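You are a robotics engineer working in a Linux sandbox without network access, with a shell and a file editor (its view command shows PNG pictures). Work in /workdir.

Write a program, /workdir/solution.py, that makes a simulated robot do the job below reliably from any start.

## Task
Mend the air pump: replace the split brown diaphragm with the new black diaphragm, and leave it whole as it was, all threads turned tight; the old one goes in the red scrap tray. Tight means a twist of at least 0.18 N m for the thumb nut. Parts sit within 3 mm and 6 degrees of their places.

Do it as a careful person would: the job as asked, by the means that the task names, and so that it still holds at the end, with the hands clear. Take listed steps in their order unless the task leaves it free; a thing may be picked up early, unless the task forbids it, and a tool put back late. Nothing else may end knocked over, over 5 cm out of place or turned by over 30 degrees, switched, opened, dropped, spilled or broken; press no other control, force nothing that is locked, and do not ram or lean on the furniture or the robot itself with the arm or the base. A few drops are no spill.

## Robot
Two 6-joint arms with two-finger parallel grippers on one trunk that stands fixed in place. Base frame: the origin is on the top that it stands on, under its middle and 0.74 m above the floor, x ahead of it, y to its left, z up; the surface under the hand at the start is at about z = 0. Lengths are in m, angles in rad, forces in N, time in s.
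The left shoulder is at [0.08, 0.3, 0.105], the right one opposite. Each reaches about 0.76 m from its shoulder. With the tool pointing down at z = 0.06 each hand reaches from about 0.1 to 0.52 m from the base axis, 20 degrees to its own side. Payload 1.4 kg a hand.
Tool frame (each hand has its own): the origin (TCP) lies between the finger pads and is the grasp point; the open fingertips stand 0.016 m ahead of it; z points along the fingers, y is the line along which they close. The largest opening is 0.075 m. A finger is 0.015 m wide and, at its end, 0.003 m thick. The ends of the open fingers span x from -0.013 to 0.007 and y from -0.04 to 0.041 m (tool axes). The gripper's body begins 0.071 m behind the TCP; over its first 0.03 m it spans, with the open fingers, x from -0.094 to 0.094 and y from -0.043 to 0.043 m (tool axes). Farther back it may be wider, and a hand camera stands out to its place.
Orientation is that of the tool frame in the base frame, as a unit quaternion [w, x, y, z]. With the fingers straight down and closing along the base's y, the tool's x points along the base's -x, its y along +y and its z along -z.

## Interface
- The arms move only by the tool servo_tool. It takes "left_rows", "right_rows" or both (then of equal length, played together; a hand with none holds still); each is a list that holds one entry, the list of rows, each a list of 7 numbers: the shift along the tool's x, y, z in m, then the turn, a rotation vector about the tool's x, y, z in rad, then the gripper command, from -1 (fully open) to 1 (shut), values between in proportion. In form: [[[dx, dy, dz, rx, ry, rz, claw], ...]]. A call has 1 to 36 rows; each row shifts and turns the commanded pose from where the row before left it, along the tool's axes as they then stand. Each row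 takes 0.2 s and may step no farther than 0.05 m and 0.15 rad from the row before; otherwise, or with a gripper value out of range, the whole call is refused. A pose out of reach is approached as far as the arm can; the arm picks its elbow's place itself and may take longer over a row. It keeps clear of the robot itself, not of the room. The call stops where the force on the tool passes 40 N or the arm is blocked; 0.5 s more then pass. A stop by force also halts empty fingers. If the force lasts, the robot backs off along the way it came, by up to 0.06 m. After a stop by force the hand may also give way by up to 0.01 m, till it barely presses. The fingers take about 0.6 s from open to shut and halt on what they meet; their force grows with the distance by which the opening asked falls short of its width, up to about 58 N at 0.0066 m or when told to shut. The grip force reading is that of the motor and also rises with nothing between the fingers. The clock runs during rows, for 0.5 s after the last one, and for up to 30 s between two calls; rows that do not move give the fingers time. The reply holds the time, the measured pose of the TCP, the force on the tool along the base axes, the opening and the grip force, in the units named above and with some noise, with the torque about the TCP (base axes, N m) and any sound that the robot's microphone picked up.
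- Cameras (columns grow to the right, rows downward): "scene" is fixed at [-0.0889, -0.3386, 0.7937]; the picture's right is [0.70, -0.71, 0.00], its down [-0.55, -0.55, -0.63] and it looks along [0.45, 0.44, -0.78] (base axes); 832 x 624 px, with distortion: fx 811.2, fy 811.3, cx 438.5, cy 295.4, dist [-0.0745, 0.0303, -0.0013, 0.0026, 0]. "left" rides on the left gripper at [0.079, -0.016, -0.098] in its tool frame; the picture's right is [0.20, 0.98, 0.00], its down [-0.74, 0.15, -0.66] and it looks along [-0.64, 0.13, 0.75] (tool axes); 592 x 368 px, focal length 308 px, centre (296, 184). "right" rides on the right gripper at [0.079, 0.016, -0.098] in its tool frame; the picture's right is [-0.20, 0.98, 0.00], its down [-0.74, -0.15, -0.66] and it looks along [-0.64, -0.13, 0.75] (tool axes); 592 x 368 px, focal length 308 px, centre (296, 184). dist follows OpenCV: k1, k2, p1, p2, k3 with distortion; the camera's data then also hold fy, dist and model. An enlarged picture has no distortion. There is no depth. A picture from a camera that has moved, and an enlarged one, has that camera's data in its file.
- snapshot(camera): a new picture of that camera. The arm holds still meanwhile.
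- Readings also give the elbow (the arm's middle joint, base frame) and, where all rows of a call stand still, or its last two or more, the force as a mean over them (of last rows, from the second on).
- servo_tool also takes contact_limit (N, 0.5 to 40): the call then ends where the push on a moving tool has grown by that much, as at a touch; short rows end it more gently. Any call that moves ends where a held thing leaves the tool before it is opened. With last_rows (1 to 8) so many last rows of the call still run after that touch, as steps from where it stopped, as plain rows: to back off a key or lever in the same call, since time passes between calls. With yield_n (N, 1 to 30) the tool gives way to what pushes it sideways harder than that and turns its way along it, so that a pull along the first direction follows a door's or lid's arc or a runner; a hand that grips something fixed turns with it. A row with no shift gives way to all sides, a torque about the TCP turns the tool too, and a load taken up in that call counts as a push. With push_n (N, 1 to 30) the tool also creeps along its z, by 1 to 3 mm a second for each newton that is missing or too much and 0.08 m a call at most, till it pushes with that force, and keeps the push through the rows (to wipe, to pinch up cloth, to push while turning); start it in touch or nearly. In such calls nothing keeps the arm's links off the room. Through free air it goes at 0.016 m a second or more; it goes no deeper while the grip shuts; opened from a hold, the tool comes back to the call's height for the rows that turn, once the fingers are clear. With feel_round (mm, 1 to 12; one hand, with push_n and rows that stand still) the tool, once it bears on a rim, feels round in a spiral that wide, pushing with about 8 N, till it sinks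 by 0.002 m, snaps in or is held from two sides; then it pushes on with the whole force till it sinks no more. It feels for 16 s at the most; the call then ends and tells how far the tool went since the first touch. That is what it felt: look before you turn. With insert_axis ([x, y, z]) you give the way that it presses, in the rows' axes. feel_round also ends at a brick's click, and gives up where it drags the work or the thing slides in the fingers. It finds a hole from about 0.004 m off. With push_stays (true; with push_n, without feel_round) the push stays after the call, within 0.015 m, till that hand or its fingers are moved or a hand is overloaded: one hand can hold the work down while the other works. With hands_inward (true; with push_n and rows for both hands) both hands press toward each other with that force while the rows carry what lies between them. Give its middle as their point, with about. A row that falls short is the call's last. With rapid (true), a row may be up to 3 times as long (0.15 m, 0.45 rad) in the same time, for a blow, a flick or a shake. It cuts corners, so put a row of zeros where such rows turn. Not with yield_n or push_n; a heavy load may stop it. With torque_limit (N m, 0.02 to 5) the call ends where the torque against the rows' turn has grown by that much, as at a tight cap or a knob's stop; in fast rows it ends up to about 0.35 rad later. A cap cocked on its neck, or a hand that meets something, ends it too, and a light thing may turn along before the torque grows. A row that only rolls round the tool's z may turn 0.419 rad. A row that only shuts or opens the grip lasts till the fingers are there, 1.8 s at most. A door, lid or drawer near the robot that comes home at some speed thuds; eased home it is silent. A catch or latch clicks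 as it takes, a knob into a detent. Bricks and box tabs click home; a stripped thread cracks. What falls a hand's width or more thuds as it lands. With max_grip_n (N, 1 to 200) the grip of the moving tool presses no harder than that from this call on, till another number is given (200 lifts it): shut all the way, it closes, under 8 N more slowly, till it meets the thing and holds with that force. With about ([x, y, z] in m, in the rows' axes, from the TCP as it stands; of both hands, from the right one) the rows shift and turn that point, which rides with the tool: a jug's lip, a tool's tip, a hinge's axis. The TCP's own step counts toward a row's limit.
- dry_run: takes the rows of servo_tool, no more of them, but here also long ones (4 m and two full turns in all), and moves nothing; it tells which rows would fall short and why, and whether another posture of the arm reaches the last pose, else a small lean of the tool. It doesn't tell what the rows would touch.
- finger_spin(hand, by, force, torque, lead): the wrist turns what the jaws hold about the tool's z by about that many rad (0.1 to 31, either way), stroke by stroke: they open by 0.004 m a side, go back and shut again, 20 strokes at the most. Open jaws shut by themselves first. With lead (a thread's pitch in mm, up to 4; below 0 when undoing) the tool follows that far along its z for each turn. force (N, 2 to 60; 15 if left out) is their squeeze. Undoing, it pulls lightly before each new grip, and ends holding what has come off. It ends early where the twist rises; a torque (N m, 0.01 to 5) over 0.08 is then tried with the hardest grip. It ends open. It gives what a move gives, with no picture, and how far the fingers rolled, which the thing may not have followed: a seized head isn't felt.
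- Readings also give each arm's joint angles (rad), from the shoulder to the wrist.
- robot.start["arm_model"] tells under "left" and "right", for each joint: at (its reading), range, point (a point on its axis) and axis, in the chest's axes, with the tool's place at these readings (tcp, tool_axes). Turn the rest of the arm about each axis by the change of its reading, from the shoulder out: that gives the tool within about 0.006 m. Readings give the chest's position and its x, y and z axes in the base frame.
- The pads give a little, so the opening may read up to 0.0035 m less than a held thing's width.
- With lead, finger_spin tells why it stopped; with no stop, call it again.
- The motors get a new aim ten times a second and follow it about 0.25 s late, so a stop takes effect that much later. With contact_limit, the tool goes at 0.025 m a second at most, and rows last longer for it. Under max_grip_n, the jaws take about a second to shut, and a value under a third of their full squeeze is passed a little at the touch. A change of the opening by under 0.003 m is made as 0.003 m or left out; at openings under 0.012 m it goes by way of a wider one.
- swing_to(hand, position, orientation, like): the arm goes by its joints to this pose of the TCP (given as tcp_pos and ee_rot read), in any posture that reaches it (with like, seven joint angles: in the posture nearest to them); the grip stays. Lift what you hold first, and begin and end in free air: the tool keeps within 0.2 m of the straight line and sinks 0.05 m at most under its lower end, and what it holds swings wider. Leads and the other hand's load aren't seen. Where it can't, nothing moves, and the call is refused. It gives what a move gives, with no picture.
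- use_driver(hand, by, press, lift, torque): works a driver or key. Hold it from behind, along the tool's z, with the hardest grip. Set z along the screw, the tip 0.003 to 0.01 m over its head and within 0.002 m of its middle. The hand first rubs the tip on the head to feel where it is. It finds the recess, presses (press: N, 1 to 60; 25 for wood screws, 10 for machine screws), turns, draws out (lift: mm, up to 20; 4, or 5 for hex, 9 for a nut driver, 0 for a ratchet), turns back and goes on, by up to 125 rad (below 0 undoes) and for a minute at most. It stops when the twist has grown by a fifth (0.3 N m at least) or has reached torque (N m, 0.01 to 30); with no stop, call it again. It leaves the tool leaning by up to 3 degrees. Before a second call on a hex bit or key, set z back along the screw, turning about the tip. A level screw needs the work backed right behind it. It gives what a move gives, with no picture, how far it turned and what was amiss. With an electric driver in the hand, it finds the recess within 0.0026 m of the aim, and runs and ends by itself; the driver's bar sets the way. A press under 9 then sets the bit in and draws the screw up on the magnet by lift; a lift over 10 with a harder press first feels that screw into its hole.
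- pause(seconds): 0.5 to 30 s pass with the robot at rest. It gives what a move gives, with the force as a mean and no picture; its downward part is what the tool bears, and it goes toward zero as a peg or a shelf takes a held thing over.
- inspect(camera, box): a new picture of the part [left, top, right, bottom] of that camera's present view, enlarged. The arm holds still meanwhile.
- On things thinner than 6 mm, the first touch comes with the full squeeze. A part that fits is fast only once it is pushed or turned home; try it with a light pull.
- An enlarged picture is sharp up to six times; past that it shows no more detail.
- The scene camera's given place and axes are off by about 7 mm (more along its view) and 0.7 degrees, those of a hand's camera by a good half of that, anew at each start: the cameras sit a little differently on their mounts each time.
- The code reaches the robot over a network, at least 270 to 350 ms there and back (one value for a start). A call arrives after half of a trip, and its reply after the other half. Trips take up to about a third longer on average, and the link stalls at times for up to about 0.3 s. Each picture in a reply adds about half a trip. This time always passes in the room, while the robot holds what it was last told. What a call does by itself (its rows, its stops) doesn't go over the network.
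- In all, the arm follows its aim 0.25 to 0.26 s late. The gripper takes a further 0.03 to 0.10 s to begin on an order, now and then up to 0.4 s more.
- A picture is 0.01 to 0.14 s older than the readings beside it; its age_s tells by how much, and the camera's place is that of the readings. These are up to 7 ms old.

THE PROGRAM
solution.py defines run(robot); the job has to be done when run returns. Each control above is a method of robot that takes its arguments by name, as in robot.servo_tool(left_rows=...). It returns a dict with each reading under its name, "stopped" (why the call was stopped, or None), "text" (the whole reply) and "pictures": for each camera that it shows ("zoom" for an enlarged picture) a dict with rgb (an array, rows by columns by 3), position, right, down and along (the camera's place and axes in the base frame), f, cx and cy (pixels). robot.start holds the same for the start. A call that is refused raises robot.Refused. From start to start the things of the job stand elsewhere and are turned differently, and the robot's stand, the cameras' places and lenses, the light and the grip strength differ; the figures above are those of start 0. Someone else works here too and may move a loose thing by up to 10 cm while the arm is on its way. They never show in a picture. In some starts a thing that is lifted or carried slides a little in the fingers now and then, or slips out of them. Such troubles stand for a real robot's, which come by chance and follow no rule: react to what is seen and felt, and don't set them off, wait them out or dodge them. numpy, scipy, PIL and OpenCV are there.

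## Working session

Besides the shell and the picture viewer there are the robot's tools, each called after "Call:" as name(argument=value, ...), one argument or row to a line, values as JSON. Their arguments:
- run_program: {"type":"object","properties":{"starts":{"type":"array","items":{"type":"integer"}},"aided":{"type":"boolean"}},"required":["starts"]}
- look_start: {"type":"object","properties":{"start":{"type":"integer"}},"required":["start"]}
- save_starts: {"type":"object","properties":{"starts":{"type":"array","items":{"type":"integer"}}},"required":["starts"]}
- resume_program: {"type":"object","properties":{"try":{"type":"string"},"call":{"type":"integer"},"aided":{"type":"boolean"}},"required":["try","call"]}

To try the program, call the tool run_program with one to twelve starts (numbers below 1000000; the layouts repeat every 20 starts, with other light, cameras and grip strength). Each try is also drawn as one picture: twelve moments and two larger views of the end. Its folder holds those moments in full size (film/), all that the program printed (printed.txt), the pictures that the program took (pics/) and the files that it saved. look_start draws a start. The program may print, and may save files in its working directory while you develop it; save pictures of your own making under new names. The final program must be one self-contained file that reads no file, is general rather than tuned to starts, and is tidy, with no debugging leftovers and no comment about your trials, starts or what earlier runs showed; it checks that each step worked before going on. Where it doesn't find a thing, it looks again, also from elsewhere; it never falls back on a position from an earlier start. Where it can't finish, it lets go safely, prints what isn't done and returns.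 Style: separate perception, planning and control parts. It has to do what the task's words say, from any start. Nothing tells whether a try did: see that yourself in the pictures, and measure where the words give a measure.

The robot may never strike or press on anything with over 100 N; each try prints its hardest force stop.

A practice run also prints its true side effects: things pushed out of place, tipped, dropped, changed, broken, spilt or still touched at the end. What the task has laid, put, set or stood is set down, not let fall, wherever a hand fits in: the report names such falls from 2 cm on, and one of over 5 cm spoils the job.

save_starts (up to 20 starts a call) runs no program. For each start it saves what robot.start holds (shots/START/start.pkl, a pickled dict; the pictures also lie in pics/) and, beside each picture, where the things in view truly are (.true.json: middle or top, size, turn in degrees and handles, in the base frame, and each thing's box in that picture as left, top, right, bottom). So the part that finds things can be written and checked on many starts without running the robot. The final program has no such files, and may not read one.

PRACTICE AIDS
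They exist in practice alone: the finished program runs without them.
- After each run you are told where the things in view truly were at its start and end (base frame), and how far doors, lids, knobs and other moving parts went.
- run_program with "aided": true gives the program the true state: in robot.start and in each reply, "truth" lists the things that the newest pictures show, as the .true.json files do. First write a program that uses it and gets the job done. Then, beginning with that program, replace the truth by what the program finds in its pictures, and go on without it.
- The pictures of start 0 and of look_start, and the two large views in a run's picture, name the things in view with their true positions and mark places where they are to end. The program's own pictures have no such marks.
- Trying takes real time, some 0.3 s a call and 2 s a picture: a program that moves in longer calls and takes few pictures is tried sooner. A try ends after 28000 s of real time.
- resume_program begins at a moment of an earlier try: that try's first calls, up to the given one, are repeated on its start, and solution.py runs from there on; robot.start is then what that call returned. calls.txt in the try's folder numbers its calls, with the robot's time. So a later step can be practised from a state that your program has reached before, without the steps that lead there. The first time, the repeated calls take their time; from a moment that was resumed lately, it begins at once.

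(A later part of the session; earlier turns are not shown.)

```bash
cd /workdir; cat src/00_head.py src/10_view.py src/20_shapes.py
```

```text
"""Mend the air pump: swap its split diaphragm for the new one and close it up again.

The grid printed on the project board serves as a calibration plate. Every picture is registered
to it, which tells where a hand truly is, and the parts are found by fitting their edges.
"""
from bisect import insort
from collections import Counter
from copy import copy
from dataclasses import dataclass, replace
from functools import cache, cached_property, partial
from itertools import dropwhile, groupby, islice, product

import cv2
import numpy as np
from numpy.linalg import inv, norm
from scipy.spatial import ConvexHull, cKDTree
from scipy.spatial.transform import Rotation

MM = 0.001
DEG = np.pi / 180
UP = np.array([0.0, 0.0, 1.0])
ZERO = np.zeros(3)


class Trouble(Exception):
    """A step has not worked."""


class Lost(Trouble):
    """A part is not where it was thought to be."""

    def __init__(self, part, how="is not to be seen where it was"):
        super().__init__(f"the {part.name} {how}")
        self.part = part


# ======================================================================================
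# Geometry: poses are 4 x 4 matrices
# ======================================================================================

def rot(vector):
    return cv2.Rodrigues(np.asarray(vector, float))[0]


def rotvec(R):
    return Rotation.from_matrix(R).as_rotvec()


def frame(R=np.eye(3), p=(0, 0, 0)):
    T = np.eye(4)
    T[:3, :3], T[:3, 3] = R, p
    return T


def flat(x=0.0, y=0.0, z=0.0, yaw=0.0):
    return frame(rot([0, 0, yaw]), (x, y, z))


def apply(T, points):
    return np.asarray(points) @ T[:3, :3].T + T[:3, 3]


def raised(T, dz):
    return flat(z=dz) @ T


def nudged(T, twist):
    """T shifted and turned about its own origin, along the axes of the frame it is given in."""
    return frame(rot(twist[3:]) @ T[:3, :3], T[:3, 3] + twist[:3])


def difference(A, B):
    """The twist that nudges A onto B."""
    return np.r_[B[:3, 3] - A[:3, 3], rotvec(B[:3, :3] @ A[:3, :3].T)]


def between(A, B, shift, turn):
    """Poses on the straight way from A to B, without A."""
    twist = difference(A, B)
    count = max(1, int(np.ceil(max(norm(twist[:3]) / shift, norm(twist[3:]) / turn))))
    return [nudged(A, twist * (k + 1) / count) for k in range(count)]


def about(point, turn):
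    """The motion that turns by a rotation vector about a point."""
    R = rot(turn)
    return frame(R, point - R @ point)


def lever_to(offset):
    """The matrix that gives, from a pose's twist, the twist of one that rides with it at this offset."""
    lever = np.eye(6)
    lever[:3, 3:] = np.cross(np.eye(3), offset).T
    return lever


def carried(covariance, offset):
    return lever_to(offset) @ covariance @ lever_to(offset).T


def unit(v):
    return np.asarray(v, float) / max(norm(v), 1e-12)


def wrap(angle):
    return (angle + np.pi) % (2 * np.pi) - np.pi


def angle_about(axis, a, b):
    return np.arctan2(axis @ np.cross(a, b), a @ b - (axis @ a) * (axis @ b))


def yaw_of(T):
    return np.arctan2(T[1, 0], T[0, 0])


def tilt_of(T):
    return np.arccos(np.clip(T[2, 2], -1, 1))


def pointing_down(position, heading, lean=0.0):
    """A tool pose with the fingers down, leaning toward the heading, along which the hand's camera looks."""
    return frame(rot([0, 0, heading]) @ rot([0, -lean, 0]) @ np.diag([-1.0, 1.0, -1.0]), position)


# ======================================================================================
# Perception: pictures, and the board's grid as a calibration plate
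# ======================================================================================

BOARD_TOP = 9 * MM
BOARD_HALF = np.array([300, 145]) * MM
GRID_PITCH = 40 * MM
GRID_PHASE = np.array([0, 5]) * MM


def sample(image, uv):
    """Bilinear samples at pixel positions of any shape."""
    count = uv[..., 0].size
    table = np.zeros((-(-max(count, 1) // 512) * 512, 2), np.float32)
    table[:count] = uv.reshape(-1, 2)
    values = cv2.remap(image, table.reshape(-1, 512, 2), None, cv2.INTER_LINEAR, borderMode=cv2.BORDER_REPLICATE)
    return values.reshape((len(table),) + image.shape[2:])[:count].reshape(uv.shape[:-1] + image.shape[2:])


def derivative(image, du, dv):
    return cv2.Sobel(image, cv2.CV_32F, du, dv, ksize=3) / (8 if du + dv == 1 else 4)


class View:
    """A picture from a hand's camera, with the camera's pose as given and as best known.

    `doubt` is the covariance of that pose, and `mount` the camera's pose in the frame of the tool.
    """

    def __init__(self, picture):
        self.f = float(picture["f"])
        self.centre = np.array([picture["cx"], picture["cy"]], float) - 0.5
        self.rgb = np.ascontiguousarray(picture["rgb"])
        self.size = np.array(self.rgb.shape[1::-1])
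        u, _, vt = np.linalg.svd(np.array([picture["right"], picture["down"], picture["along"]], float).T)
        self.given = frame(u @ vt, picture["position"])
        self.pose, self.doubt, self.mount = self.given.copy(), None, None
        self.covered = np.zeros(self.rgb.shape[:2], np.uint8)
        self.gap, self.grey, self.matches = None, None, {}

    @property
    def tool(self):
        return self.pose @ inv(self.mount)

    @property
    def eye(self):
        return self.pose[:3, 3]

    def project(self, points):
        local = apply(inv(self.pose), points)
        return np.clip(local[..., :2] / np.maximum(local[..., 2:], 1e-4) * self.f + self.centre, -2e4, 2e4)

    def rays(self, uv):
        uv = np.asarray(uv, float)
        return np.concatenate([(uv - self.centre) / self.f, np.ones(uv.shape[:-1] + (1,))], -1)

    def on_plane(self, uv, z, pose=None):
        pose = self.pose if pose is None else pose
        rays = self.rays(uv) @ pose[:3, :3].T
        return pose[:3, 3] + rays * (z - pose[2, 3]) / np.minimum(rays[..., 2:], -1e-3)

    def shows(self, uv, margin=3):
        inside = (uv > margin).all(-1) & (uv < self.size - 1 - margin).all(-1)
        return inside & (sample(self.covered, uv) == 0)

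    def mask(self, clouds):
        """The pixels within the outline of any of these clouds of points."""
        mask = np.zeros(self.rgb.shape[:2], np.uint8)
        for cloud in clouds:
            ahead = cloud[apply(inv(self.pose), cloud)[:, 2] > 5 * MM]
            if len(ahead):
                cv2.fillConvexPoly(mask, cv2.convexHull(np.round(self.project(ahead)).astype(np.int32)), 1)
        return mask

    @cached_property
    def tones(self):
        """Brightness, red over green and blue over green, as logarithms."""
        log = np.log(cv2.GaussianBlur(self.rgb.astype(np.float32), (0, 0), 0.8) + 3)
        return np.dstack([log.mean(2), log[..., 0] - log[..., 1], log[..., 2] - log[..., 1]])

    def balance(self, board, fallback):
        """Takes the board's grey as the measure for colours, and returns it."""
        spots = np.mgrid[-1:1:70j, -1:1:35j].reshape(2, -1).T * (BOARD_HALF - 0.01)
        spots = apply(board, np.c_[spots, np.full(len(spots), BOARD_TOP)])
        uv = self.project(spots)
        tones = sample(self.tones, uv[self.shows(uv)])
        self.grey = fallback
        if len(tones) > 150:
            light = tones[tones[:, 0] >= np.median(tones[:, 0])]
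            tint = np.median(light[:, 1:], axis=0)
            greys = tones[norm(tones[:, 1:] - tint, axis=1) < 0.08]
            if len(greys) > 0.3 * len(tones):
                self.grey = np.r_[np.percentile(greys[:, 0], 60), tint].astype(np.float32)
        return self.grey

    def match(self, colour):
        """From 0 to 1, how well each pixel has a colour, which is given as the ranges of its tones over the grey."""
        if colour not in self.matches:
            low, high = np.array(colour, np.float32).T + self.grey
            within = np.minimum(self.tones - low, high - self.tones) / np.float32([0.2, 0.06, 0.06])
            self.matches[colour] = np.clip(within.min(2) + 0.5, 0, 1)
        return self.matches[colour]

    @cached_property
    def gradients(self):
        colour = cv2.GaussianBlur(self.rgb.astype(np.float32), (0, 0), 0.9) + 14
        features = np.dstack([np.sqrt(colour.mean(2)) / 7, 1.5 * np.log(colour[..., 0] / colour[..., 1]),
                              1.5 * np.log(colour[..., 2] / colour[..., 1])])
        return derivative(features, 1, 0), derivative(features, 0, 1)

    def grain(self, blur):
        """Where sharp edges run: the cosine and sine of twice their normals' angle, smeared over so many pixels."""
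        du, dv = self.gradients
        field = np.dstack([(du * du - dv * dv).sum(2), 2 * (du * dv).sum(2)])
        field /= (du * du + dv * dv).sum(2, keepdims=True) + 0.03 ** 2
        return blur * (cv2.GaussianBlur(field, (0, 0), blur) - cv2.GaussianBlur(field, (0, 0), 2.5 * blur))


def line_filter(angle, width=1.1, length=3.5):
    """Answers to a thin dark line whose normal has this angle."""
    v, u = np.mgrid[-8:9, -8:9]
    across, along = (u * np.cos(angle) + v * np.sin(angle)) / width, (v * np.cos(angle) - u * np.sin(angle)) / length
    bell = np.exp(-(across ** 2 + along ** 2) / 2)
    kernel = bell * (across ** 2 - (bell * across ** 2).sum() / bell.sum())
    return (kernel / norm(kernel)).astype(np.float32)


def thin_lines(view):
    """Points on thin dark lines over grey ground that stand out from the grain, and the lines' normals."""
    rgb = view.rgb.astype(np.float32)
    grey, angles = rgb.mean(2), np.arange(12) * np.pi / 12
    answers = np.array([cv2.filter2D(grey, -1, line_filter(angle)) for angle in angles])
    strength = answers.max(0)
    crosswise = np.take_along_axis(answers, (answers.argmax(0)[None] + 6) % 12, 0)[0]
    grain = cv2.medianBlur(np.clip(np.abs(crosswise) * 20, 0, 255).astype(np.uint8), 25) / 20 + 0.25
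    rows, columns = np.nonzero((strength > 4.5 * grain) & (strength > 3 * np.abs(crosswise)) & (view.covered == 0))
    angle = np.angle(np.exp(2j * angles) @ np.maximum(answers[:, rows, columns], 0) ** 2) / 2
    points, normals = np.c_[columns, rows].astype(float), np.c_[np.cos(angle), np.sin(angle)]
    left, middle, right = (sample(strength, points + k * normals) for k in (-1, 0, 1))
    keep = (middle >= left) & (middle > right)
    offsets = 0.5 * (left - right)[keep] / (left - 2 * middle + right)[keep]
    points, normals = points[keep] + offsets[:, None] * normals[keep], normals[keep]

    along = np.arange(-4, 5, 2)[:, None, None] * normals[:, ::-1] * [-1, 1]
    before, middle, after = (sample(grey, points + along + 3 * k * normals).mean(0) for k in (-1, 0, 1))
    depth = np.minimum(before, after) - middle
    colour = sample(cv2.GaussianBlur(rgb, (0, 0), 2), points)
    keep = ((depth > 0.25 * np.abs(before - after)) & (depth < 0.3 * middle) & view.shows(points, 5)
            & (np.ptp(colour, axis=1) < 0.33 * (colour.max(1) + 5)) & (middle > 30))
    return points[keep], normals[keep]


class GridFit:
    """Finds a camera's pose in the board's frame from the grid lines in its picture."""

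    def __init__(self, view, guess, doubt):
        self.view, self.guess, self.doubt, self.prior = view, guess, doubt, inv(doubt)
        points, normals = thin_lines(view)
        ground = view.on_plane(points, BOARD_TOP, guess)
        keep = (np.abs(ground[:, :2]) < BOARD_HALF + 0.01 + 3 * np.sqrt(doubt[0, 0])).all(1)
        keep &= norm(ground - guess[:3, 3], axis=1) < max(0.5, 2 * guess[2, 3])
        self.rays, self.normals, self.index = view.rays(points[keep]), normals[keep], np.arange(keep.sum())

    def slants(self, R, family=None):
        """How far each point's direction is from that of the grid lines of the nearer family, and that family."""
        directions = [R[k, :2] - self.rays[:, :2] * R[k, 2] for k in (1, 0)]
        slants = np.array([(d * self.normals).sum(1) / norm(d, axis=1) for d in directions]).T
        family = np.abs(slants).argmin(1) if family is None else family
        return slants[self.index, family], family

    def slopes(self, R, family):
        rays = self.rays @ R.T
        return rays[self.index, family] / -np.minimum(rays[:, 2], -1e-3)

    def orientation(self):
        """The camera's turn from the lines' directions alone."""
        R = self.guess[:3, :3]
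        for scale in (0.2, 0.15, 0.1, 0.07, 0.05, 0.04):
            error, family = self.slants(R)
            J = np.array([self.slants(rot(1e-4 * axis) @ R, family)[0] - error for axis in np.eye(3)]).T / 1e-4
            weighted = J.T / (1 + (error / scale) ** 2) ** 2
            R = rot(-np.linalg.solve(weighted @ J + 0.5 * np.eye(3), weighted @ error)) @ R
        return R

    def placed(self, R, pivot):
        """The camera, so turned about the pivot, shifted to agree with the lines' spacing and phase."""
        near = apply(self.guess, pivot) - R @ pivot
        slant, family = self.slants(R)
        slopes = self.slopes(R, family)
        heights = near[2] - BOARD_TOP + np.linspace(-3, 3, 31) * min(np.sqrt(self.doubt[2, 2]), 8 * MM)
        waves = np.array([np.exp(2j * np.pi * heights[:, None] * slopes[(family == k) & (np.abs(slant) < 0.15)]
                                 / GRID_PITCH).sum(1) for k in (0, 1)])
        best = np.abs(waves).sum(0).argmax()
        xy = GRID_PHASE - np.angle(waves[:, best]) / (2 * np.pi) * GRID_PITCH
        return frame(R, np.r_[xy + GRID_PITCH * np.round((near[:2] - xy) / GRID_PITCH), heights[best] + BOARD_TOP])

    def misses(self, T, family, lines):
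        planes = np.zeros((len(lines), 3))
        planes[self.index, family], planes[:, 2] = T[2, 3] - BOARD_TOP, lines - T[:2, 3][family]
        planes = planes @ T[:3, :3]
        return (planes * self.rays).sum(1) / norm(planes[:, :2], axis=1) * self.view.f

    def refine(self, T):
        """A score, the pose, the information that the lines hold on it, and how many points of each family fit."""
        for scale in (8, 6, 4, 3, 2, 1.5, 1, 0.7, 0.5):
            slant, family = self.slants(T[:3, :3])
            place = T[:2, 3][family] + self.slopes(T[:3, :3], family) * (T[2, 3] - BOARD_TOP)
            lines = GRID_PHASE[family] + GRID_PITCH * np.round((place - GRID_PHASE[family]) / GRID_PITCH)
            error = self.misses(T, family, lines)
            J = np.array([self.misses(nudged(T, 1e-5 * step), family, lines) - error for step in np.eye(6)]).T / 1e-5
            weights = 1 / (1 + (error / scale) ** 2 + (slant / 0.12) ** 4) ** 2
            weighted = J.T * weights / (4 * max(scale, 1) ** 2)
            off, information = difference(T, self.guess), weighted @ J
            T = nudged(T, np.linalg.solve(information + self.prior, self.prior @ off - weighted @ error))
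        counts = np.bincount(family[(np.abs(error) < 0.8) & (np.abs(slant) < 0.15)], minlength=2)
        return weights.sum() - off @ self.prior @ off, T, information, counts


def register(view, board):
    """Sets the view's pose and doubt from the grid; returns whether that was made out."""
    spin, pivot = np.kron(np.eye(2), board[:3, :3]), inv(view.mount)[:3, 3]
    grid = GridFit(view, inv(board) @ view.pose, spin.T @ view.doubt @ spin)
    if len(grid.index) < 80:
        return False
    starts = grid.guess, grid.placed(grid.guess[:3, :3], pivot), grid.placed(grid.orientation(), pivot)
    _, T, information, counts = max((grid.refine(start) for start in starts), key=lambda result: result[0])
    off = difference(grid.guess, T)
    if counts.min() < 40 or counts.sum() < 0.4 * len(grid.index) or off @ grid.prior @ off > 60:
        return False
    view.pose, view.doubt = board @ T, spin @ inv(information + 0.01 * grid.prior) @ spin.T
    return True


# ======================================================================================
# Perception: fitting the edges of known shapes to pictures
# ======================================================================================

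def points_along(a, b, step):
    count = max(2, int(norm(np.subtract(b, a)) / step))
    shares = (np.arange(count)[:, None] + 0.5) / count
    return a + shares * np.subtract(b, a), np.tile(unit(np.subtract(b, a)), (count, 1))


class Wire:
    """Straight edges that hide nothing."""
    normals, sharp = None, True

    def __init__(self, segments):
        self.segments = np.array(segments, float)

    def edges(self, eye, step):
        return [points_along(a, b, step) for a, b in self.segments]


class Box(Wire):
    """Corners in millimetres; the edges of one that is not sharp are not looked for in pictures."""

    def __init__(self, low, high, sharp=True):
        low, high, self.sharp = np.array(low) * MM, np.array(high) * MM, sharp
        corners = [np.where(pick, high, low) for pick in np.ndindex(2, 2, 2)]
        super().__init__([(a, b) for a in corners for b in corners if (b > a).sum() == 1 and (b >= a).all()])
        self.normals, self.offsets = np.r_[np.eye(3), -np.eye(3)], np.r_[high, -low]


class Cylinder:
    """Upright, on the x axis, in millimetres; without a top it is just a circle, as the rim of a hole is."""
    sharp = True

    def __init__(self, x, radius, bottom, top=None):
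        self.middle, self.radius = np.array([x * MM, 0, 0]), radius * MM
        self.heights, self.normals = [z * MM for z in (bottom, top) if z is not None], None
        if top is not None:
            sides = self.spokes(np.arange(20) * np.pi / 10)
            self.normals = np.r_[sides, [UP, -UP]]
            self.offsets = np.r_[sides @ self.middle + 0.985 * self.radius, top * MM, -bottom * MM]

    @staticmethod
    def spokes(angles):
        return np.c_[np.cos(angles), np.sin(angles), np.zeros(len(angles))]

    def edges(self, eye, step):
        spokes = self.spokes(np.linspace(0, 2 * np.pi, max(12, int(2 * np.pi * self.radius / step)), endpoint=False))
        edges = [(self.middle + self.radius * spokes + UP * z, np.cross(UP, spokes)) for z in self.heights]
        x, y, _ = eye - self.middle
        if len(self.heights) == 2 and np.hypot(x, y) > 1.2 * self.radius:
            for spoke in self.spokes(np.arctan2(y, x) + np.array([-1, 1]) * np.arccos(self.radius / np.hypot(x, y))):
                edges.append(points_along(*(self.middle + self.radius * spoke + UP * z for z in self.heights), step))
        return edges


class Placed:
    """A shape that is moved to a pose, and perhaps squashed with it."""

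    def __init__(self, shape, pose, sharp=True):
        self.shape, self.pose, self.normals, self.sharp = shape, pose, None, shape.sharp and sharp
        if shape.normals is not None:
            self.normals = shape.normals @ inv(pose[:3, :3])
            self.offsets = shape.offsets + self.normals @ pose[:3, 3]

    def edges(self, eye, step):
        return [(apply(self.pose, points), directions @ self.pose[:3, :3].T)
                for points, directions in self.shape.edges(apply(inv(self.pose), eye), step)]


def placed(shapes, pose, sharp=True):
    return [Placed(shape, pose, sharp) for shape in shapes]


def edge_points(shapes, step=6 * MM):
    return np.vstack([points for shape in shapes for points, _ in shape.edges(UP, step)])


def clouds(shapes):
    return [edge_points([shape], 12 * MM) for shape in shapes]


def hits(eye, rays, shapes):
    """Where each ray first meets one of the shapes, in lengths of that ray."""
    first = np.full(len(rays), np.inf)
    for shape in shapes:
        if shape.normals is not None:
            slopes = rays @ shape.normals.T + 1e-12
            crossings = (shape.offsets - 0.1 * MM - shape.normals @ eye) / slopes
            enter = np.where(slopes < 0, crossings, 0).max(1)
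            leave = np.where(slopes > 0, crossings, np.inf).min(1)
            first = np.where(enter < leave, np.minimum(first, enter), first)
    return first


def outline(view, shapes, pose, others=()):
    """The edge points that should show: in the shape's frame, as pixels, and the edges' outward normals there."""
    eye = apply(inv(pose), view.eye)
    step = max(4 * norm(eye) / view.f, 0.5 * MM)
    edges = [edge for shape in shapes if shape.sharp for edge in shape.edges(eye, step)]
    points, directions = (np.vstack(column) for column in zip(*edges))
    keep = view.shows(view.project(apply(pose, points)))
    points, directions = points[keep], directions[keep]
    world = apply(pose, points)
    keep = np.minimum(hits(eye, points - eye, shapes), hits(view.eye, world - view.eye, others)) > 1
    points, directions, uv = points[keep], directions[keep], view.project(world[keep])
    along = view.project(apply(pose, points + 1e-4 * directions)) - uv
    along /= norm(along, axis=1, keepdims=True) + 1e-12
    normals = along[:, ::-1] * [-1, 1]
    inward = ((uv - uv.sum(0) / max(len(uv), 1)) * normals).sum(1) < 0
    return points, uv, np.where(inward[:, None], -normals, normals)


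def nearest_edges(view, uv, normals, reach):
    """For each point, the offset along its normal to an edge in the picture, and how clear that edge is."""
    offsets = np.arange(-np.ceil(2.5 * reach), np.ceil(2.5 * reach) + 0.1, 0.5)
    du, dv = (sample(gradient, uv[:, None] + normals[:, None] * offsets[:, None]) for gradient in view.gradients)
    nu, nv = normals[:, 0, None, None], normals[:, 1, None, None]
    across, along = norm(du * nu + dv * nv, axis=-1), norm(du * nv - dv * nu, axis=-1)
    middle = across[:, 1:-1]
    peaks = (middle >= across[:, :-2]) & (middle > across[:, 2:]) & (middle > 2 * along[:, 1:-1])
    clarity = peaks * middle ** 2 / (middle ** 2 + 0.025 ** 2)
    best, index = (clarity * np.exp(-0.5 * (offsets[1:-1] / reach) ** 2)).argmax(1), np.arange(len(uv))
    left, centre, right = (across[index, best + k] for k in range(3))
    shift = np.clip(0.25 * (left - right) / np.minimum(left - 2 * centre + right, -1e-9), -0.5, 0.5)
    return offsets[best + 1] + shift, clarity[index, best]


def moved(pose, twist):
    return pose @ frame(rot(twist[3:]), twist[:3])


class Fit:
    """The pose at which the shapes' edges best match the views.

    `spread` tells how far the pose may lie from the guess, along and about the shapes' own axes or, with `level`,
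    the base's. `support` is the share of the edge points that were found. Light makes outlines swell or shrink a
    little, which is allowed for.
    """
    SWELL = 0.25 * MM

    def __init__(self, views, shapes, guess, spread, others=(), start=None, reaches=(6, 4, 3, 2, 1.5, 1, 1), level=False):
        self.pose, swell, spin = (guess if start is None else start).copy(), 0.0, np.eye(7)
        if level:
            spin[:6, :6] = np.kron(np.eye(2), guess[:3, :3])
        prior = spin.T @ np.diag(np.maximum(np.r_[spread, self.SWELL], 1e-6) ** -2.0) @ spin
        for reach in reaches:
            off = inv(guess) @ self.pose
            information, pull = prior.copy(), -prior @ np.r_[off[:3, 3], rotvec(off[:3, :3]), swell]
            self.found = self.count = 0
            for view in views:
                points, uv, normals = outline(view, shapes(view) if callable(shapes) else shapes, self.pose, others)
                scale = view.f / norm(apply(self.pose, points) - view.eye, axis=1)
                offsets, clarity = nearest_edges(view, uv + normals * (swell * scale)[:, None], normals, reach)
                J = np.array([((view.project(apply(moved(self.pose, 1e-5 * step), points)) - uv) * normals).sum(1) / 1e-5
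                              for step in np.eye(6)] + [scale]).T
                weighted = J.T * clarity / (1 + (offsets / reach) ** 2) ** 2 / 4
                information += weighted @ J
                pull += weighted @ offsets
                self.found += clarity[np.abs(offsets) < 1.2].sum()
                self.count += len(points)
            step = np.linalg.solve(information, pull)
            self.pose, swell = moved(self.pose, step[:6]), swell + step[6]
        self.support = self.found / max(self.count, 1)
```

```bash
cd /workdir; cat src/22_board.py src/25_fingers.py src/30_parts.py
```

```text
# ======================================================================================
# Perception: the board
# ======================================================================================

BOARD = [Box((-300, -145, 0), (300, 145, 9))]
BOARD_YAW = -90 * DEG  # its long side faces the robot, more or less


def beyond_rim(board, point):
    return norm(np.maximum(np.abs(apply(inv(board), point)[:2]) - BOARD_HALF, 0))


def rim_score(view, board):
    """The length of rim along which the board, at this pose, is seen to be greyer than the table."""
    step, score = 5 * MM, 0.0
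    for axis, side in product((0, 1), (-1, 1)):
        outward, run = np.eye(3)[axis] * side, np.arange(-BOARD_HALF[1 - axis], BOARD_HALF[1 - axis], step)
        rim = outward * BOARD_HALF[axis] + run[:, None] * np.eye(3)[1 - axis] + UP * BOARD_TOP
        inner, outer = view.project(apply(board, [rim - 7 * MM * outward, rim + 12 * MM * outward]))
        shown = view.shows(inner) & view.shows(outer) & (norm(apply(board, rim) - view.eye, axis=1) < 0.55)
        greyer = (sample(view.tones, inner) - sample(view.tones, outer)) @ [0, -1, 1]
        score += step * np.clip(greyer[shown] / 0.2 - 0.3, -0.3, 0.7).sum()
    return score


def find_board(view):
    """Registers a view to the grid under it, and returns the board's pose if its rim tells which squares these are."""
    grid = flat(*view.on_plane(view.centre, BOARD_TOP)[:2], 0, BOARD_YAW)
    view.doubt = view.doubt + np.diag([GRID_PITCH / 2] * 2 + [0] * 3 + [0.06]) ** 2
    if register(view, grid):
        boards = [grid @ flat(x * GRID_PITCH, y * GRID_PITCH) for x in range(-12, 13) for y in range(-6, 7)]
        scores = np.array([rim_score(view, board) for board in boards])
        second, first = scores.argsort()[-2:]
        if scores[first] > max(scores[second] + 0.04, 0.12):
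            return boards[first]
    return None


# ======================================================================================
# Perception: the hand's own fingers
# ======================================================================================

# A finger's outline in the tool's frame, with y counted outward from its pad.
FINGER = np.array([(-66, 3.2, -50), (-4.5, -0.5, 16), (5.2, 0, 16), (5.4, 2.8, 16), (6, 7.5, -12), (6, 24.4, -52),
                   (7, 25, -65), (6, 0, -65), (-80, 3, -65), (-80, 25, -65)]) * MM
FINGER_FACES = [(8, 1, 2, 7), (2, 3, 4, 5, 6, 7), (6, 7, 8, 9)]
FINGER_EDGES = [(0, 1), (2, 3), (3, 4), (4, 5)]
FINGERTIP = 16 * MM
OPEN = 75 * MM


def fingers(gap):
    return [(FINGER + [0, gap / 2, 0]) * [1, side, 1] for side in (-1, 1)]


def finger_mask(view, gap, margin):
    """The pixels that the gripper covers."""
    mask = np.zeros(view.rgb.shape[:2], np.uint8)
    faces = [finger[list(face)] for finger in fingers(gap) for face in FINGER_FACES]
    faces.append(np.array([(12, -60, -66), (12, 60, -66), (-60, 60, -75), (-60, -60, -75)]) * MM)
    for face in faces:
        cv2.fillPoly(mask, [np.round(view.project(apply(view.tool, face))).astype(np.int32)], 1)
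    return cv2.dilate(mask, cv2.getStructuringElement(cv2.MORPH_ELLIPSE, (2 * margin + 1,) * 2))


def fit_mount(views, given):
    """The camera's true pose in the tool's frame, from the empty fingers' outlines, and how well they fit."""
    def shapes(view):
        return [Wire([finger[list(edge)] for finger in fingers(view.gap) for edge in FINGER_EDGES])]

    views = [copy(view) for view in views]
    for view in views:
        view.pose, view.covered = given, np.zeros_like(view.covered)
    starts = [flat(x * MM, y * MM, z * MM) for x in (-5, 0, 5) for y in (-4, 0, 4) for z in (-6, 0, 6)]
    spread = [5 * MM] * 3 + [0.006] * 3
    start = max((Fit(views[:1], shapes, np.eye(4), spread, start=start, reaches=(5, 3, 2, 1)) for start in starts),
                key=lambda fit: fit.support).pose
    fit = Fit(views, shapes, np.eye(4), spread, start=start)
    return inv(fit.pose) @ given, fit.support


# ======================================================================================
# Perception: the parts, in millimetres, each with its origin under its middle
# ======================================================================================

BLACK = (-5.0, -0.95), (-0.15, 0.15), (-0.16, 0.22)
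BLUE = (-3.0, -0.15), (-0.5, -0.08), (0.05, 0.45)
BRASS = (-2.6, 0.3), (0.05, 0.55), (-2.5, -0.55)
BROWN = (-3.0, -0.25), (0.19, 0.6), (-0.45, -0.03)
RED = (-2.4, 0.2), (0.45, 2.0), (-0.3, 0.25)
TAN = (-3.0, -0.3), (0.13, 0.48), (-0.62, -0.2)

BLOCK = [Box((-77.5, -27.7, 0), (77.5, 27.7, 21))]
STUDS = [Cylinder(x, 3, 22, 66) for x in (-66, 66)] + [Cylinder(x, 2, 67) for x in (-66, 66)]
STUD = [Cylinder(0, 3, 1, 8), Cylinder(0, 2, 9)]
WORKS = [Cylinder(-44, 6, 22, 38), Cylinder(-44, 2.7, 38, 48), Box((22, -19, 22), (52, 19, 30)),
         Box((27, -10, 30), (47, 10, 34))]
BOSS = [Cylinder(-12, 10.5, 22, 29.5), Cylinder(-12, 9.1, 31)]
CUP = [Cylinder(0, 13.9, 0, 12), Cylinder(0, 10.5, 0), Cylinder(0, 2.5, 14, 25), Cylinder(0, 1.5, 26)]
BAR = [Box((-50, -9, 0), (30, 9, 8)), Cylinder(-41, 3.3, 8), Cylinder(-9, 3.3, 8)]
MAGNET = [Box((30, -9, 0), (50, 9, 9))]
HOOD = [Box((-77.7, -27.9, 0), (77.7, 27.9, 35.6)), Cylinder(-66, 3.7, 36), Cylinder(66, 3.7, 36)]
KNOB = [Cylinder(0, 7.5, 0, 5), Cylinder(0, 12.4, 5, 16), Cylinder(0, 3.1, 16)]
WALL = [Box((41.5, -44, 0), (44, 44, 21), sharp=False), Wire(np.array([[(44, -34, 21), (44, 34, 21)]]) * MM)]
DISH = [Box((-42, -42, 0), (42, 42, 4), sharp=False)] + sum((placed(WALL, flat(yaw=k * np.pi / 2)) for k in range(4)), [])


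@dataclass(eq=False)
class Kind:
    """How a part looks and how it is handled."""
    patches: dict  # its shapes by colour; the first colour is the one that is searched for
    period: float  # the turn after which it looks the same again; 0 if it is round
    tilts: tuple = (0,)  # at which it may lie
    pinch: tuple = (0, 0, 0)  # the point between the pads
    width: float = 0
    grip: float = 0
    entry: float = 0  # the height over its seat at which its holes meet their pins
    rise: float = 0  # the height over its seat at which it is clear of the pump
    slants: tuple = ((0, 0),)  # the rolls and pitches, in degrees, at which it may be propped on something
    spares: tuple = ()  # other points, as x and z in millimetres, at which it can be pinched where room is short

    @cached_property
    def footprint(self):
        return np.unique(edge_points(sum(self.patches.values(), []), 0.012).round(3) * [1, 1, 0], axis=0)


NUT = Kind({BRASS: KNOB}, 0, (0, 90 * DEG, np.pi), (0, 0, 10.5 * MM), 25 * MM, 30, 9 * MM, 22 * MM)
COVER = Kind({BROWN: HOOD}, np.pi, (0,), (0, 0, 20 * MM), 56 * MM, 20, 12 * MM, 54 * MM,
             ((0, 0), (0, 18), (0, -18), (25, 0), (-25, 0), (55, 0), (-55, 0), (90, 0)), ((0, 31), (30, 24), (-30, 24)))
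LEVER = Kind({BLACK: MAGNET, None: BAR}, 2 * np.pi, (0,), (15 * MM, 0, 4 * MM), 18 * MM, 20, 11 * MM, 35 * MM,
             ((0, 0), (0, 14), (0, -14), (0, 30), (0, -30)), ((-2, 4), (36, 4), (-22, 4)))
NEW = Kind({BLACK: CUP}, 0, (0, 28 * DEG, 90 * DEG, 131 * DEG), (0, 0, 6 * MM), 28 * MM, 15, 9 * MM, 35 * MM,
           spares=((0, 2), (0, -1)))
OLD = replace(NEW, patches={TAN: CUP})
TRAY = Kind({RED: DISH}, np.pi / 2)
CHASSIS = Kind({BLUE: BLOCK}, 2 * np.pi)


class Part:
    """A thing that lies at a pose, sits on the pump, or is in a hand.

    `seat` is its place on the pump and `sits` where it is there, both in the pump's frame. A part is `lost` while its
    pose is only a guess, and `astray` from when it gets lost till it is set down again.
    """

    def __init__(self, name, kind, seat=None, sits=False):
        self.name, self.kind, self.seat = name, kind, seat
        self.pose, self.sits, self.lost, self.astray = None, seat if sits else None, not sits, False

    @property
    def patches(self):
        return self.kind.patches

    @property
    def shapes(self):
        return [shape for shapes in self.kind.patches.values() for shape in shapes]

    @property
    def period(self):
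        return self.kind.period

    def place(self, pose):
        """Takes a new pose, or among those that look the same the one that is turned least from the last."""
        if self.period and self.pose is not None:
            pose = pose @ flat(yaw=-self.period * np.round(wrap(yaw_of(pose) - yaw_of(self.pose)) / self.period))
        self.pose, self.sits, self.lost = pose, None, False

    def resting(self, tilt=0.0):
        """Its pose when it lies over the origin."""
        pose = frame(rot([0, tilt, 0]))
        return raised(pose, -apply(pose, edge_points(self.shapes))[:, 2].min())


class Bench:
    """What is known of the board and the things on it."""

    def __init__(self):
        self.board = None
        self.nuts = [Part(f"thumb nut {k + 1}", NUT, flat(x * MM, 0, 58 * MM), sits=True) for k, x in enumerate((-66, 66))]
        self.cover = Part("cover", COVER, flat(z=22 * MM), sits=True)
        self.lever = Part("lever", LEVER, flat(-3 * MM, 0, 38 * MM), sits=True)
        self.old = Part("old diaphragm", OLD, flat(-12 * MM, 0, 22 * MM), sits=True)
        self.new = Part("new diaphragm", NEW, self.old.seat)
        self.tray = Part("scrap tray", TRAY)
        self.pump = Pump(self)
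        self.parts = [self.pump, self.tray, *self.nuts, self.cover, self.lever, self.old, self.new]

    def pose_of(self, part):
        return part.pose if part.sits is None else self.pump.pose @ part.sits

    def loose(self, *left_out):
        """The other things whose places are known; what sits on the pump counts with it."""
        return [part for part in self.parts if part not in left_out and part.sits is None and not part.lost]

    def things(self, *left_out):
        return [placed(part.shapes_without(left_out) if part is self.pump else part.shapes, part.pose)
                for part in self.loose(*left_out)]

    def others(self, *left_out):
        return [shape for shapes in self.things(*left_out) for shape in shapes]

    def twins(self, part):
        """The shapes that have a part's colour but belong to other things."""
        known = self.loose(part) + self.pump.members([part]) * (not self.pump.lost and part is not self.pump)
        return [shape for other in known for colour in set(other.kind.patches) & set(part.patches) - {None}
                for shape in placed(other.kind.patches[colour], self.pose_of(other))]

    def levels(self, points, *left_out):
        """The heights of what lies under these points."""
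        eye = points.mean(0) + 20 * UP
        first = hits(eye, points * [1, 1, 0] - eye, placed(BOARD, self.board) + self.others(*left_out))
        return eye[2] * (1 - np.minimum(first, 1))


class Pump(Part):
    """The chassis with whatever sits on it; the nuts, which go up and down, do not count as its edges."""

    def __init__(self, bench):
        super().__init__("pump", CHASSIS)
        self.bench = bench

    @property
    def closed(self):
        return self.bench.cover.sits is not None

    @property
    def patches(self):
        return {BROWN: placed(HOOD, self.bench.cover.sits)} if self.closed else self.kind.patches

    @property
    def period(self):
        return np.pi if self.closed else self.kind.period

    @property
    def shapes(self):
        return self.shapes_without(())

    def place(self, pose):
        """Where it turns out that its coil is at the other end, the outer parts keep their places in the room."""
        before = self.pose
        super().place(pose)
        if before is not None and self.pose[:3, 0] @ before[:3, 0] < 0:
            for part in (*self.bench.nuts, self.bench.cover):
                part.seat = flat(yaw=np.pi) @ part.seat

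    def members(self, left_out):
        """The parts on the pump that are not hidden under the cover."""
        bench = self.bench
        inner = [bench.lever, bench.old, bench.new] if not self.closed or bench.cover in left_out else []
        return [part for part in (*bench.nuts, bench.cover, *inner) if part.sits is not None and part not in left_out]

    def shapes_without(self, left_out):
        members, shapes = self.members(left_out), BLOCK + STUDS
        if self.bench.cover not in members:
            shapes = shapes + WORKS + (BOSS if self.bench.old.sits is None and self.bench.new.sits is None else [])
        return shapes + [shape for part in members for shape in placed(part.shapes, part.sits, part.kind is not NUT)]
```

```bash
cd /workdir; cat src/32_find.py
```

```text
# ======================================================================================
# Perception: finding the parts
# ======================================================================================

TOES = 0.115  # how far ahead the robot's feet reach


class Likeness:
    """Tells how well a part's colour fills its outline at a pose, and ends there."""
    SAMPLES = np.mgrid[0:1:26j, 0:1:26j].reshape(2, -1).T

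    def __init__(self, views, part, bench=None):
        self.views, self.part, self.shapes = views, part, part.shapes
        self.others, twins = (bench.others(part), bench.twins(part)) if bench else ([], [])
        self.colour, self.patch = next(iter(part.patches.items()))
        self.points = edge_points(self.patch, 12 * MM)
        self.middle = (self.points.min(0) + self.points.max(0)) / 2 if part.period else np.array(part.kind.pinch)
        self.taken = [view.mask(clouds(self.others)) for view in views]
        self.explained = [cv2.dilate(view.mask(clouds(twins)), np.ones((7, 7), np.uint8)) for view in views]

    def in_view(self, pose, view, taken, explained):
        uv, camera = view.project(apply(pose, self.points)), inv(pose) @ view.pose
        pad = 0.2 * np.ptp(uv, axis=0).min() + 1
        uv = uv.min(0) - pad + self.SAMPLES * (np.ptp(uv, axis=0) + 2 * pad)
        rays = view.rays(uv) @ camera[:3, :3].T
        depths = hits(camera[:3, 3], rays, self.patch)
        inside = np.isfinite(depths) & (depths < hits(camera[:3, 3], rays, self.shapes) + 1e-6)
        coloured, shown = sample(view.match(self.colour), uv), view.shows(uv, 0) & (sample(explained, uv) == 0)
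        if self.colour == BLACK and (shown & inside).any() and (shown & ~inside).any():
            shades = sample(view.tones, uv)[:, 0]
            dark = np.percentile(shades[shown & inside], 65)
            step = max(np.percentile(shades[shown & ~inside], 35) - dark, 0.4)
            coloured = coloured * np.clip(2 - 3 * (shades - dark) / step, 0, 1)
        shown &= (sample(taken, uv) == 0) | inside & (coloured > 0.5)
        area = max((shown & inside).sum(), 1)
        fill, spill = coloured[shown & inside].sum() / area, coloured[shown & ~inside].sum() / area
        return fill / (1 + 1.4 * spill), (shown & inside).sum() / max(inside.sum(), 1)

    def __call__(self, pose):
        """The likeness, and the share of the part that shows in each view."""
        likeness, shown = np.array([self.in_view(pose, *view) for view in zip(self.views, self.taken, self.explained)]).T
        return likeness @ shown / max(shown.sum(), 1e-6), shown

    def score(self, pose):
        likeness, shown = self(pose)
        return likeness * min(1, 0.4 + shown.mean())

    def climb(self, pose, axes):
        """The pose nearby that is most alike, after shifts along and turns about these of the six axes."""
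        best, extent = self.score(pose), np.ptp(self.points, axis=0).max()
        axes = [axis for axis in axes if axis < 3 or None not in self.part.patches]
        for size, axis, sign in product(np.array([4, 4, 2, 2, 1, 1]) * extent / 30, axes, (-1, 1)):
            step = np.eye(3)[axis % 3] * sign * size
            trial = (flat(*step) if axis < 3 else about(apply(pose, self.middle), step * 2 / extent)) @ pose
            score = self.score(trial)
            if score > best:
                pose, best = trial, score
        return pose


def snapped(judge, poses):
    """The poses, each slid over the top to where its outline best meets edges in the views; the best first."""
    shifts, found = np.mgrid[-9:9:13j, -9:9:13j, :1].reshape(3, -1).T * MM, []
    grains = [view.grain(max(1, 1 * MM * view.f / norm(view.eye - poses[0][:3, 3]))) for view in judge.views]
    for pose in poses:
        total, count, middle = np.zeros(len(shifts)), 20, apply(pose, judge.middle)
        for view, grain in zip(judge.views, grains):
            points, uv, normals = (rows[::2] for rows in outline(view, judge.shapes, pose, judge.others))
            moves = view.project(apply(pose, points) + shifts[:, None])
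            doubled = np.c_[normals[:, 0] ** 2 - normals[:, 1] ** 2, 2 * normals.prod(1)]
            total += ((sample(grain, moves) * doubled).sum(2) * view.shows(moves)).sum(1)
            count += len(points)
        found.append((total.max() / count, flat(*shifts[total.argmax()]) @ pose))
    return [pose for _, pose in sorted(found, key=lambda entry: -entry[0]) if not is_buried(judge, pose)]


def twisted(part, pose):
    """The pose, turned a little either way about the vertical if that makes a difference."""
    return [about(pose[:3, 3], UP * yaw * DEG) @ pose for yaw in (range(-6, 7, 2) if part.period else [0])]


class Sighting:
    """A part's pose, fitted to views from a guess, and how much speaks for it."""
    FLAT = 3 * MM, 3 * MM, 0, 0, 0, 0.04
    FREE = 3 * MM, 3 * MM, 3 * MM, 0.12, 0.12, 0.12

    def __init__(self, judge, guess, spread=FLAT, start=None):
        fit = Fit(judge.views, judge.shapes, guess, spread, judge.others, start, level=spread is self.FLAT)
        self.pose, self.support, self.found = fit.pose, fit.support, fit.found
        self.likeness, shown = judge(fit.pose)
        self.shown = shown.mean()
        self.score = (self.likeness + self.support) * min(1, 0.4 + self.shown)
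        alike = self.likeness > 0.4 and self.support > 0.25 and self.likeness + self.support > 0.9 and self.found > 10
        self.good = alike or self.support > 0.6 and self.found > 100


def best_of(sightings):
    return max((sighting for sighting in sightings if sighting and sighting.good), key=lambda s: s.score, default=None)


def blobs(judge, board):
    """The middles of the patches in the first view that have a part's colour and size and lie on or near the board."""
    view, found, middles = judge.views[0], [], []
    mask = (view.match(judge.colour) > 0.5) & (view.covered == 0) & (judge.explained[0] == 0)
    for shade in np.arange(-0.9, -2.8, -0.3) if judge.colour == BLACK else [np.inf]:
        darker = (mask & (view.tones[..., 0] < view.grey[0] + shade)).astype(np.uint8)
        _, _, stats, centres = cv2.connectedComponentsWithStats(cv2.morphologyEx(darker, cv2.MORPH_OPEN, np.ones((3, 3))))
        for area, centre in zip(stats[1:, cv2.CC_STAT_AREA], centres[1:]):
            spot = view.on_plane(centre, BOARD_TOP + judge.middle[2])
            share = area / (np.ptp(judge.points, axis=0)[:2].prod() * (view.f / norm(spot - view.eye)) ** 2)
            if spot[0] > TOES and beyond_rim(board, spot) < 0.15 and 0.12 < share < 4:
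                found.append((abs(np.log(share)) + sample(judge.taken[0], centre[None])[0], np.sqrt(area), centre))
    for _, size, centre in sorted(found, key=lambda entry: entry[0]):
        if all(norm(centre - other) > size / 3 for other in middles):
            middles.append(centre)
    return middles[:8]


def turns(part, tilt):
    if part.period:
        return np.arange(0, part.period, 15 * DEG)
    return np.arange(24) * 15 * DEG if 0 < tilt < np.pi else [0.0]


def centred(judge, pose, point):
    return flat(*point - apply(pose, judge.middle)) @ pose


def lying_poses(judge, bench, pixel):
    """The poses at which a part could lie on something level, with its colour at this pixel of the first view."""
    part, heights = judge.part, np.arange(70) * MM
    for tilt in part.kind.tilts:
        lying = part.resting(tilt)
        spots = np.array([judge.views[0].on_plane(pixel, height + apply(lying, judge.middle)[2]) for height in heights])
        levels = bench.levels(spots, part)
        for spot in spots[np.abs(levels - heights) < 0.5 * MM]:
            yield from (centred(judge, flat(yaw=yaw) @ lying, spot) for yaw in turns(part, tilt))


def propped_poses(judge, pixel, pose):
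    """The poses of a part at any slant, at the height where the views agree best on what is at this pixel."""
    part = judge.part
    spots = [judge.views[0].on_plane(pixel, height) for height in np.arange(8, 100, 6) * MM]
    spot = max(spots, key=lambda spot: judge.score(centred(judge, pose, spot)))
    for tilt, (roll, pitch) in product(part.kind.tilts, part.kind.slants):
        slanted = frame(rot([0, tilt + pitch * DEG, 0]) @ rot([roll * DEG, 0, 0]))
        yield from (centred(judge, flat(yaw=yaw) @ slanted, spot) for yaw in turns(part, tilt))


def is_buried(judge, pose):
    """Whether the part, at this pose, would be sunk into something else."""
    points = apply(pose, edge_points(judge.shapes))
    depths = [(shape.offsets - points @ shape.normals.T).min(1) for shape in judge.others if shape.normals is not None]
    return bool(depths) and (np.max(depths, 0) > 3 * MM).mean() > 0.1


def likeliest(judge, poses, count):
    """The best of the poses, with scores; by its edges too for a part that is not coloured all over."""
    def promise(pose):
        if None in judge.part.patches:
            fit = Fit(judge.views[:2], judge.shapes, pose, [2 * MM] * 2 + [0] * 3 + [0.1], reaches=(4, 2, 1))
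            return judge.score(pose) / 2 + fit.support * min(1, fit.count / 30)
        return judge.score(pose)

    ranked = sorted(((promise(pose), pose) for pose in poses), key=lambda entry: -entry[0])
    return list(islice((entry for entry in ranked if not is_buried(judge, entry[1])), count))


def leads(view, part, bench):
    """The points at which a part may be, to judge by one view, with scores."""
    judge = Likeness([view], part, bench)
    found = [entry for pixel in blobs(judge, bench.board) for entry in likeliest(judge, lying_poses(judge, bench, pixel), 1)]
    return [(score - 2 * beyond_rim(bench.board, pose[:3, 3]), apply(pose, part.kind.pinch))
            for score, pose in found if score > 0.3]


def search(views, part, bench):
    """The best sighting of a part in the first view, judged by all views, if it is a convincing one."""
    judge, starts = Likeness(views, part, bench), []
    ranked = [(likeliest(judge, lying_poses(judge, bench, pixel), 4), pixel) for pixel in blobs(judge, bench.board)]
    for lying, pixel in sorted((entry for entry in ranked if entry[0]), key=lambda entry: -entry[0][0][0])[:2]:
        if part.period:
            poses = [near for _, pose in lying for near in twisted(part, judge.climb(pose, (0, 1, 5)))]
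        else:
            poses = list(lying_poses(judge, bench, pixel))
        starts += [(pose, False) for pose in snapped(judge, poses)[:6]]
        if part.seat is not None:
            propped = likeliest(judge, propped_poses(judge, pixel, lying[0][1]), 3)
            starts += [(judge.climb(pose, range(6)), True) for _, pose in propped]
    if part.seat is not None and not bench.pump.lost:
        starts.append((raised(bench.pump.pose @ part.seat, 3 * MM), True))
    sightings = []
    for pose, propped in starts:
        sighting = Sighting(judge, pose, Sighting.FREE if propped or abs(np.sin(tilt_of(pose))) > 0.1 else Sighting.FLAT)
        sighting.score -= 0.1 * propped + (0.6 * sighting.support if part.kind is NUT else 0)
        if sighting.likeness > 0.5 and sighting.support > 0.4 and sighting.shown > 0.3 and not is_buried(judge, sighting.pose):
            sightings.append(sighting)
    return best_of(sightings)


def sight_again(views, part, bench):
    """A sighting of a loose part, or of the pump, about where it was."""
    judge = Likeness(views, part, bench)
    sightings = [Sighting(judge, part.pose)]
    if sightings[0].support < 0.65:
        sightings += [Sighting(judge, pose) for pose in snapped(judge, twisted(part, part.pose))[:2]]
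    return best_of(sightings)


def sight_seated(views, part, bench):
    """The best sighting of a part on its pins, at any height."""
    guess, judge = raised(bench.pump.pose @ part.seat, 3 * MM), Likeness(views, part, bench)
    spread = (0.7 * MM, 0.7 * MM, 8 * MM, 0.01, 0.07, 0.015) if part.period else (0.5 * MM, 0.5 * MM, 8 * MM, 0.02, 0.02, 0)
    return best_of(Sighting(judge, guess, spread, raised(guess, dz * MM)) for dz in (-3, 0.5, 4, 8))


def sight_held(views, part, tool, grasp, gap, slipped):
    """A sighting of a held part, whose pose is that of the tool moved by as much as the part has slid."""
    squash = np.diag([1, gap / part.kind.width if gap < 0.88 * part.kind.width else 1, 1, 1])
    held = copy(part)
    held.kind = replace(part.kind, patches={colour: placed(shapes, squash @ grasp) for colour, shapes in part.patches.items()})
    judge = Likeness(views, held)
    if not slipped:
        return Sighting(judge, tool, (0.5 * MM, 0.7 * MM, 2 * MM, 0.01, 0.02, 0.015))
    along, swing = (3 * MM, 0.15) if part.period else (0.3 * MM, 0.03)
    starts = [moved(tool, np.array([0, 0, z * MM, 0, k * swing, 0])) for z, k in ((4, 0), (8, 0), (-4, 0), (2, 1), (2, -1))]
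    return max((Sighting(judge, tool, (along, 0.7 * MM, 6 * MM, 0.01, swing, 0.015), start) for start in starts),
               key=lambda sighting: sighting.score)


def sight_stud(views, nut, bench):
    """The nut's seat on the pump, from its stud, beside which the cover has some play."""
    seat = bench.pump.pose @ nut.seat
    fit = Fit(views, STUD, seat, [1 * MM] * 2 + [0] * 4, placed(nut.shapes, nut.pose), reaches=(8, 6, 4, 3, 2, 1.5, 1))
    return inv(bench.pump.pose) @ fit.pose if fit.support > 0.3 and fit.found > 10 else nut.seat


def pump_stays_down(view, bench, part, rise):
    """Whether the pump stands as it did, rather than tipping over an edge after a part that has been lifted."""
    def found(tip):
        return Fit([view], bench.pump.shapes, bench.pump.pose @ tip, [1 * MM] * 2 + [0] * 3 + [0.005],
                   placed(part.shapes, part.pose)).found

    edges = np.array([(78, 0, 0), (-78, 0, 0), (0, 28, 0), (0, -28, 0)]) * MM
    return found(np.eye(4)) > max(found(about(edge, np.cross(UP, edge) * rise / (edge @ (edge - part.seat[:3, 3]))))
                                  for edge in edges)


def intruder(view, patch, bench):
    """A loose part that turns out to lie on a patch of the board which was thought to be bare."""
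    bare = (view.mask([patch]) > 0) & (view.mask(clouds(bench.others())) == 0) & (view.covered == 0)
    for part in bench.loose():
        if bare.sum() > 50 and view.match(next(iter(part.patches)))[bare].mean() > 0.1:
            for score, point in leads(view, part, bench):
                if score > 0.55 and norm(point - patch.mean(0)) < 0.1 and norm(point - part.pose[:3, 3]) > 0.03:
                    return part
    return None


def is_on_pins(part, sits):
    """Whether a part, at this pose in the pump's frame, has its holes over its pins."""
    off = difference(part.seat, sits)
    straight = tilt_of(sits) < 10 * DEG and (not part.period or abs(off[5]) < 4 * DEG)
    return straight and norm(off[:2]) < 3 * MM and off[2] < part.kind.entry - 1.5 * MM


def is_seated(part):
    return part.sits is not None and is_on_pins(part, part.sits) and abs(lift_of(part)) < 3 * MM


def lift_of(part):
    """How far above its seat a part sits."""
    return part.sits[2, 3] - part.seat[2, 3]


def touches_something(bench, part):
    outline = apply(part.pose, edge_points(part.shapes))
    around = np.vstack([outline + 3 * MM * spoke for spoke in Cylinder.spokes(np.arange(4) * np.pi / 2)])
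    return bench.levels(around, part).max() > BOARD_TOP + 2 * MM


def lies_in_tray(bench, part):
    middle = apply(inv(bench.tray.pose) @ part.pose, part.kind.pinch)
    return np.abs(middle[:2]).max() < 0.035 and middle[2] < 0.022
```

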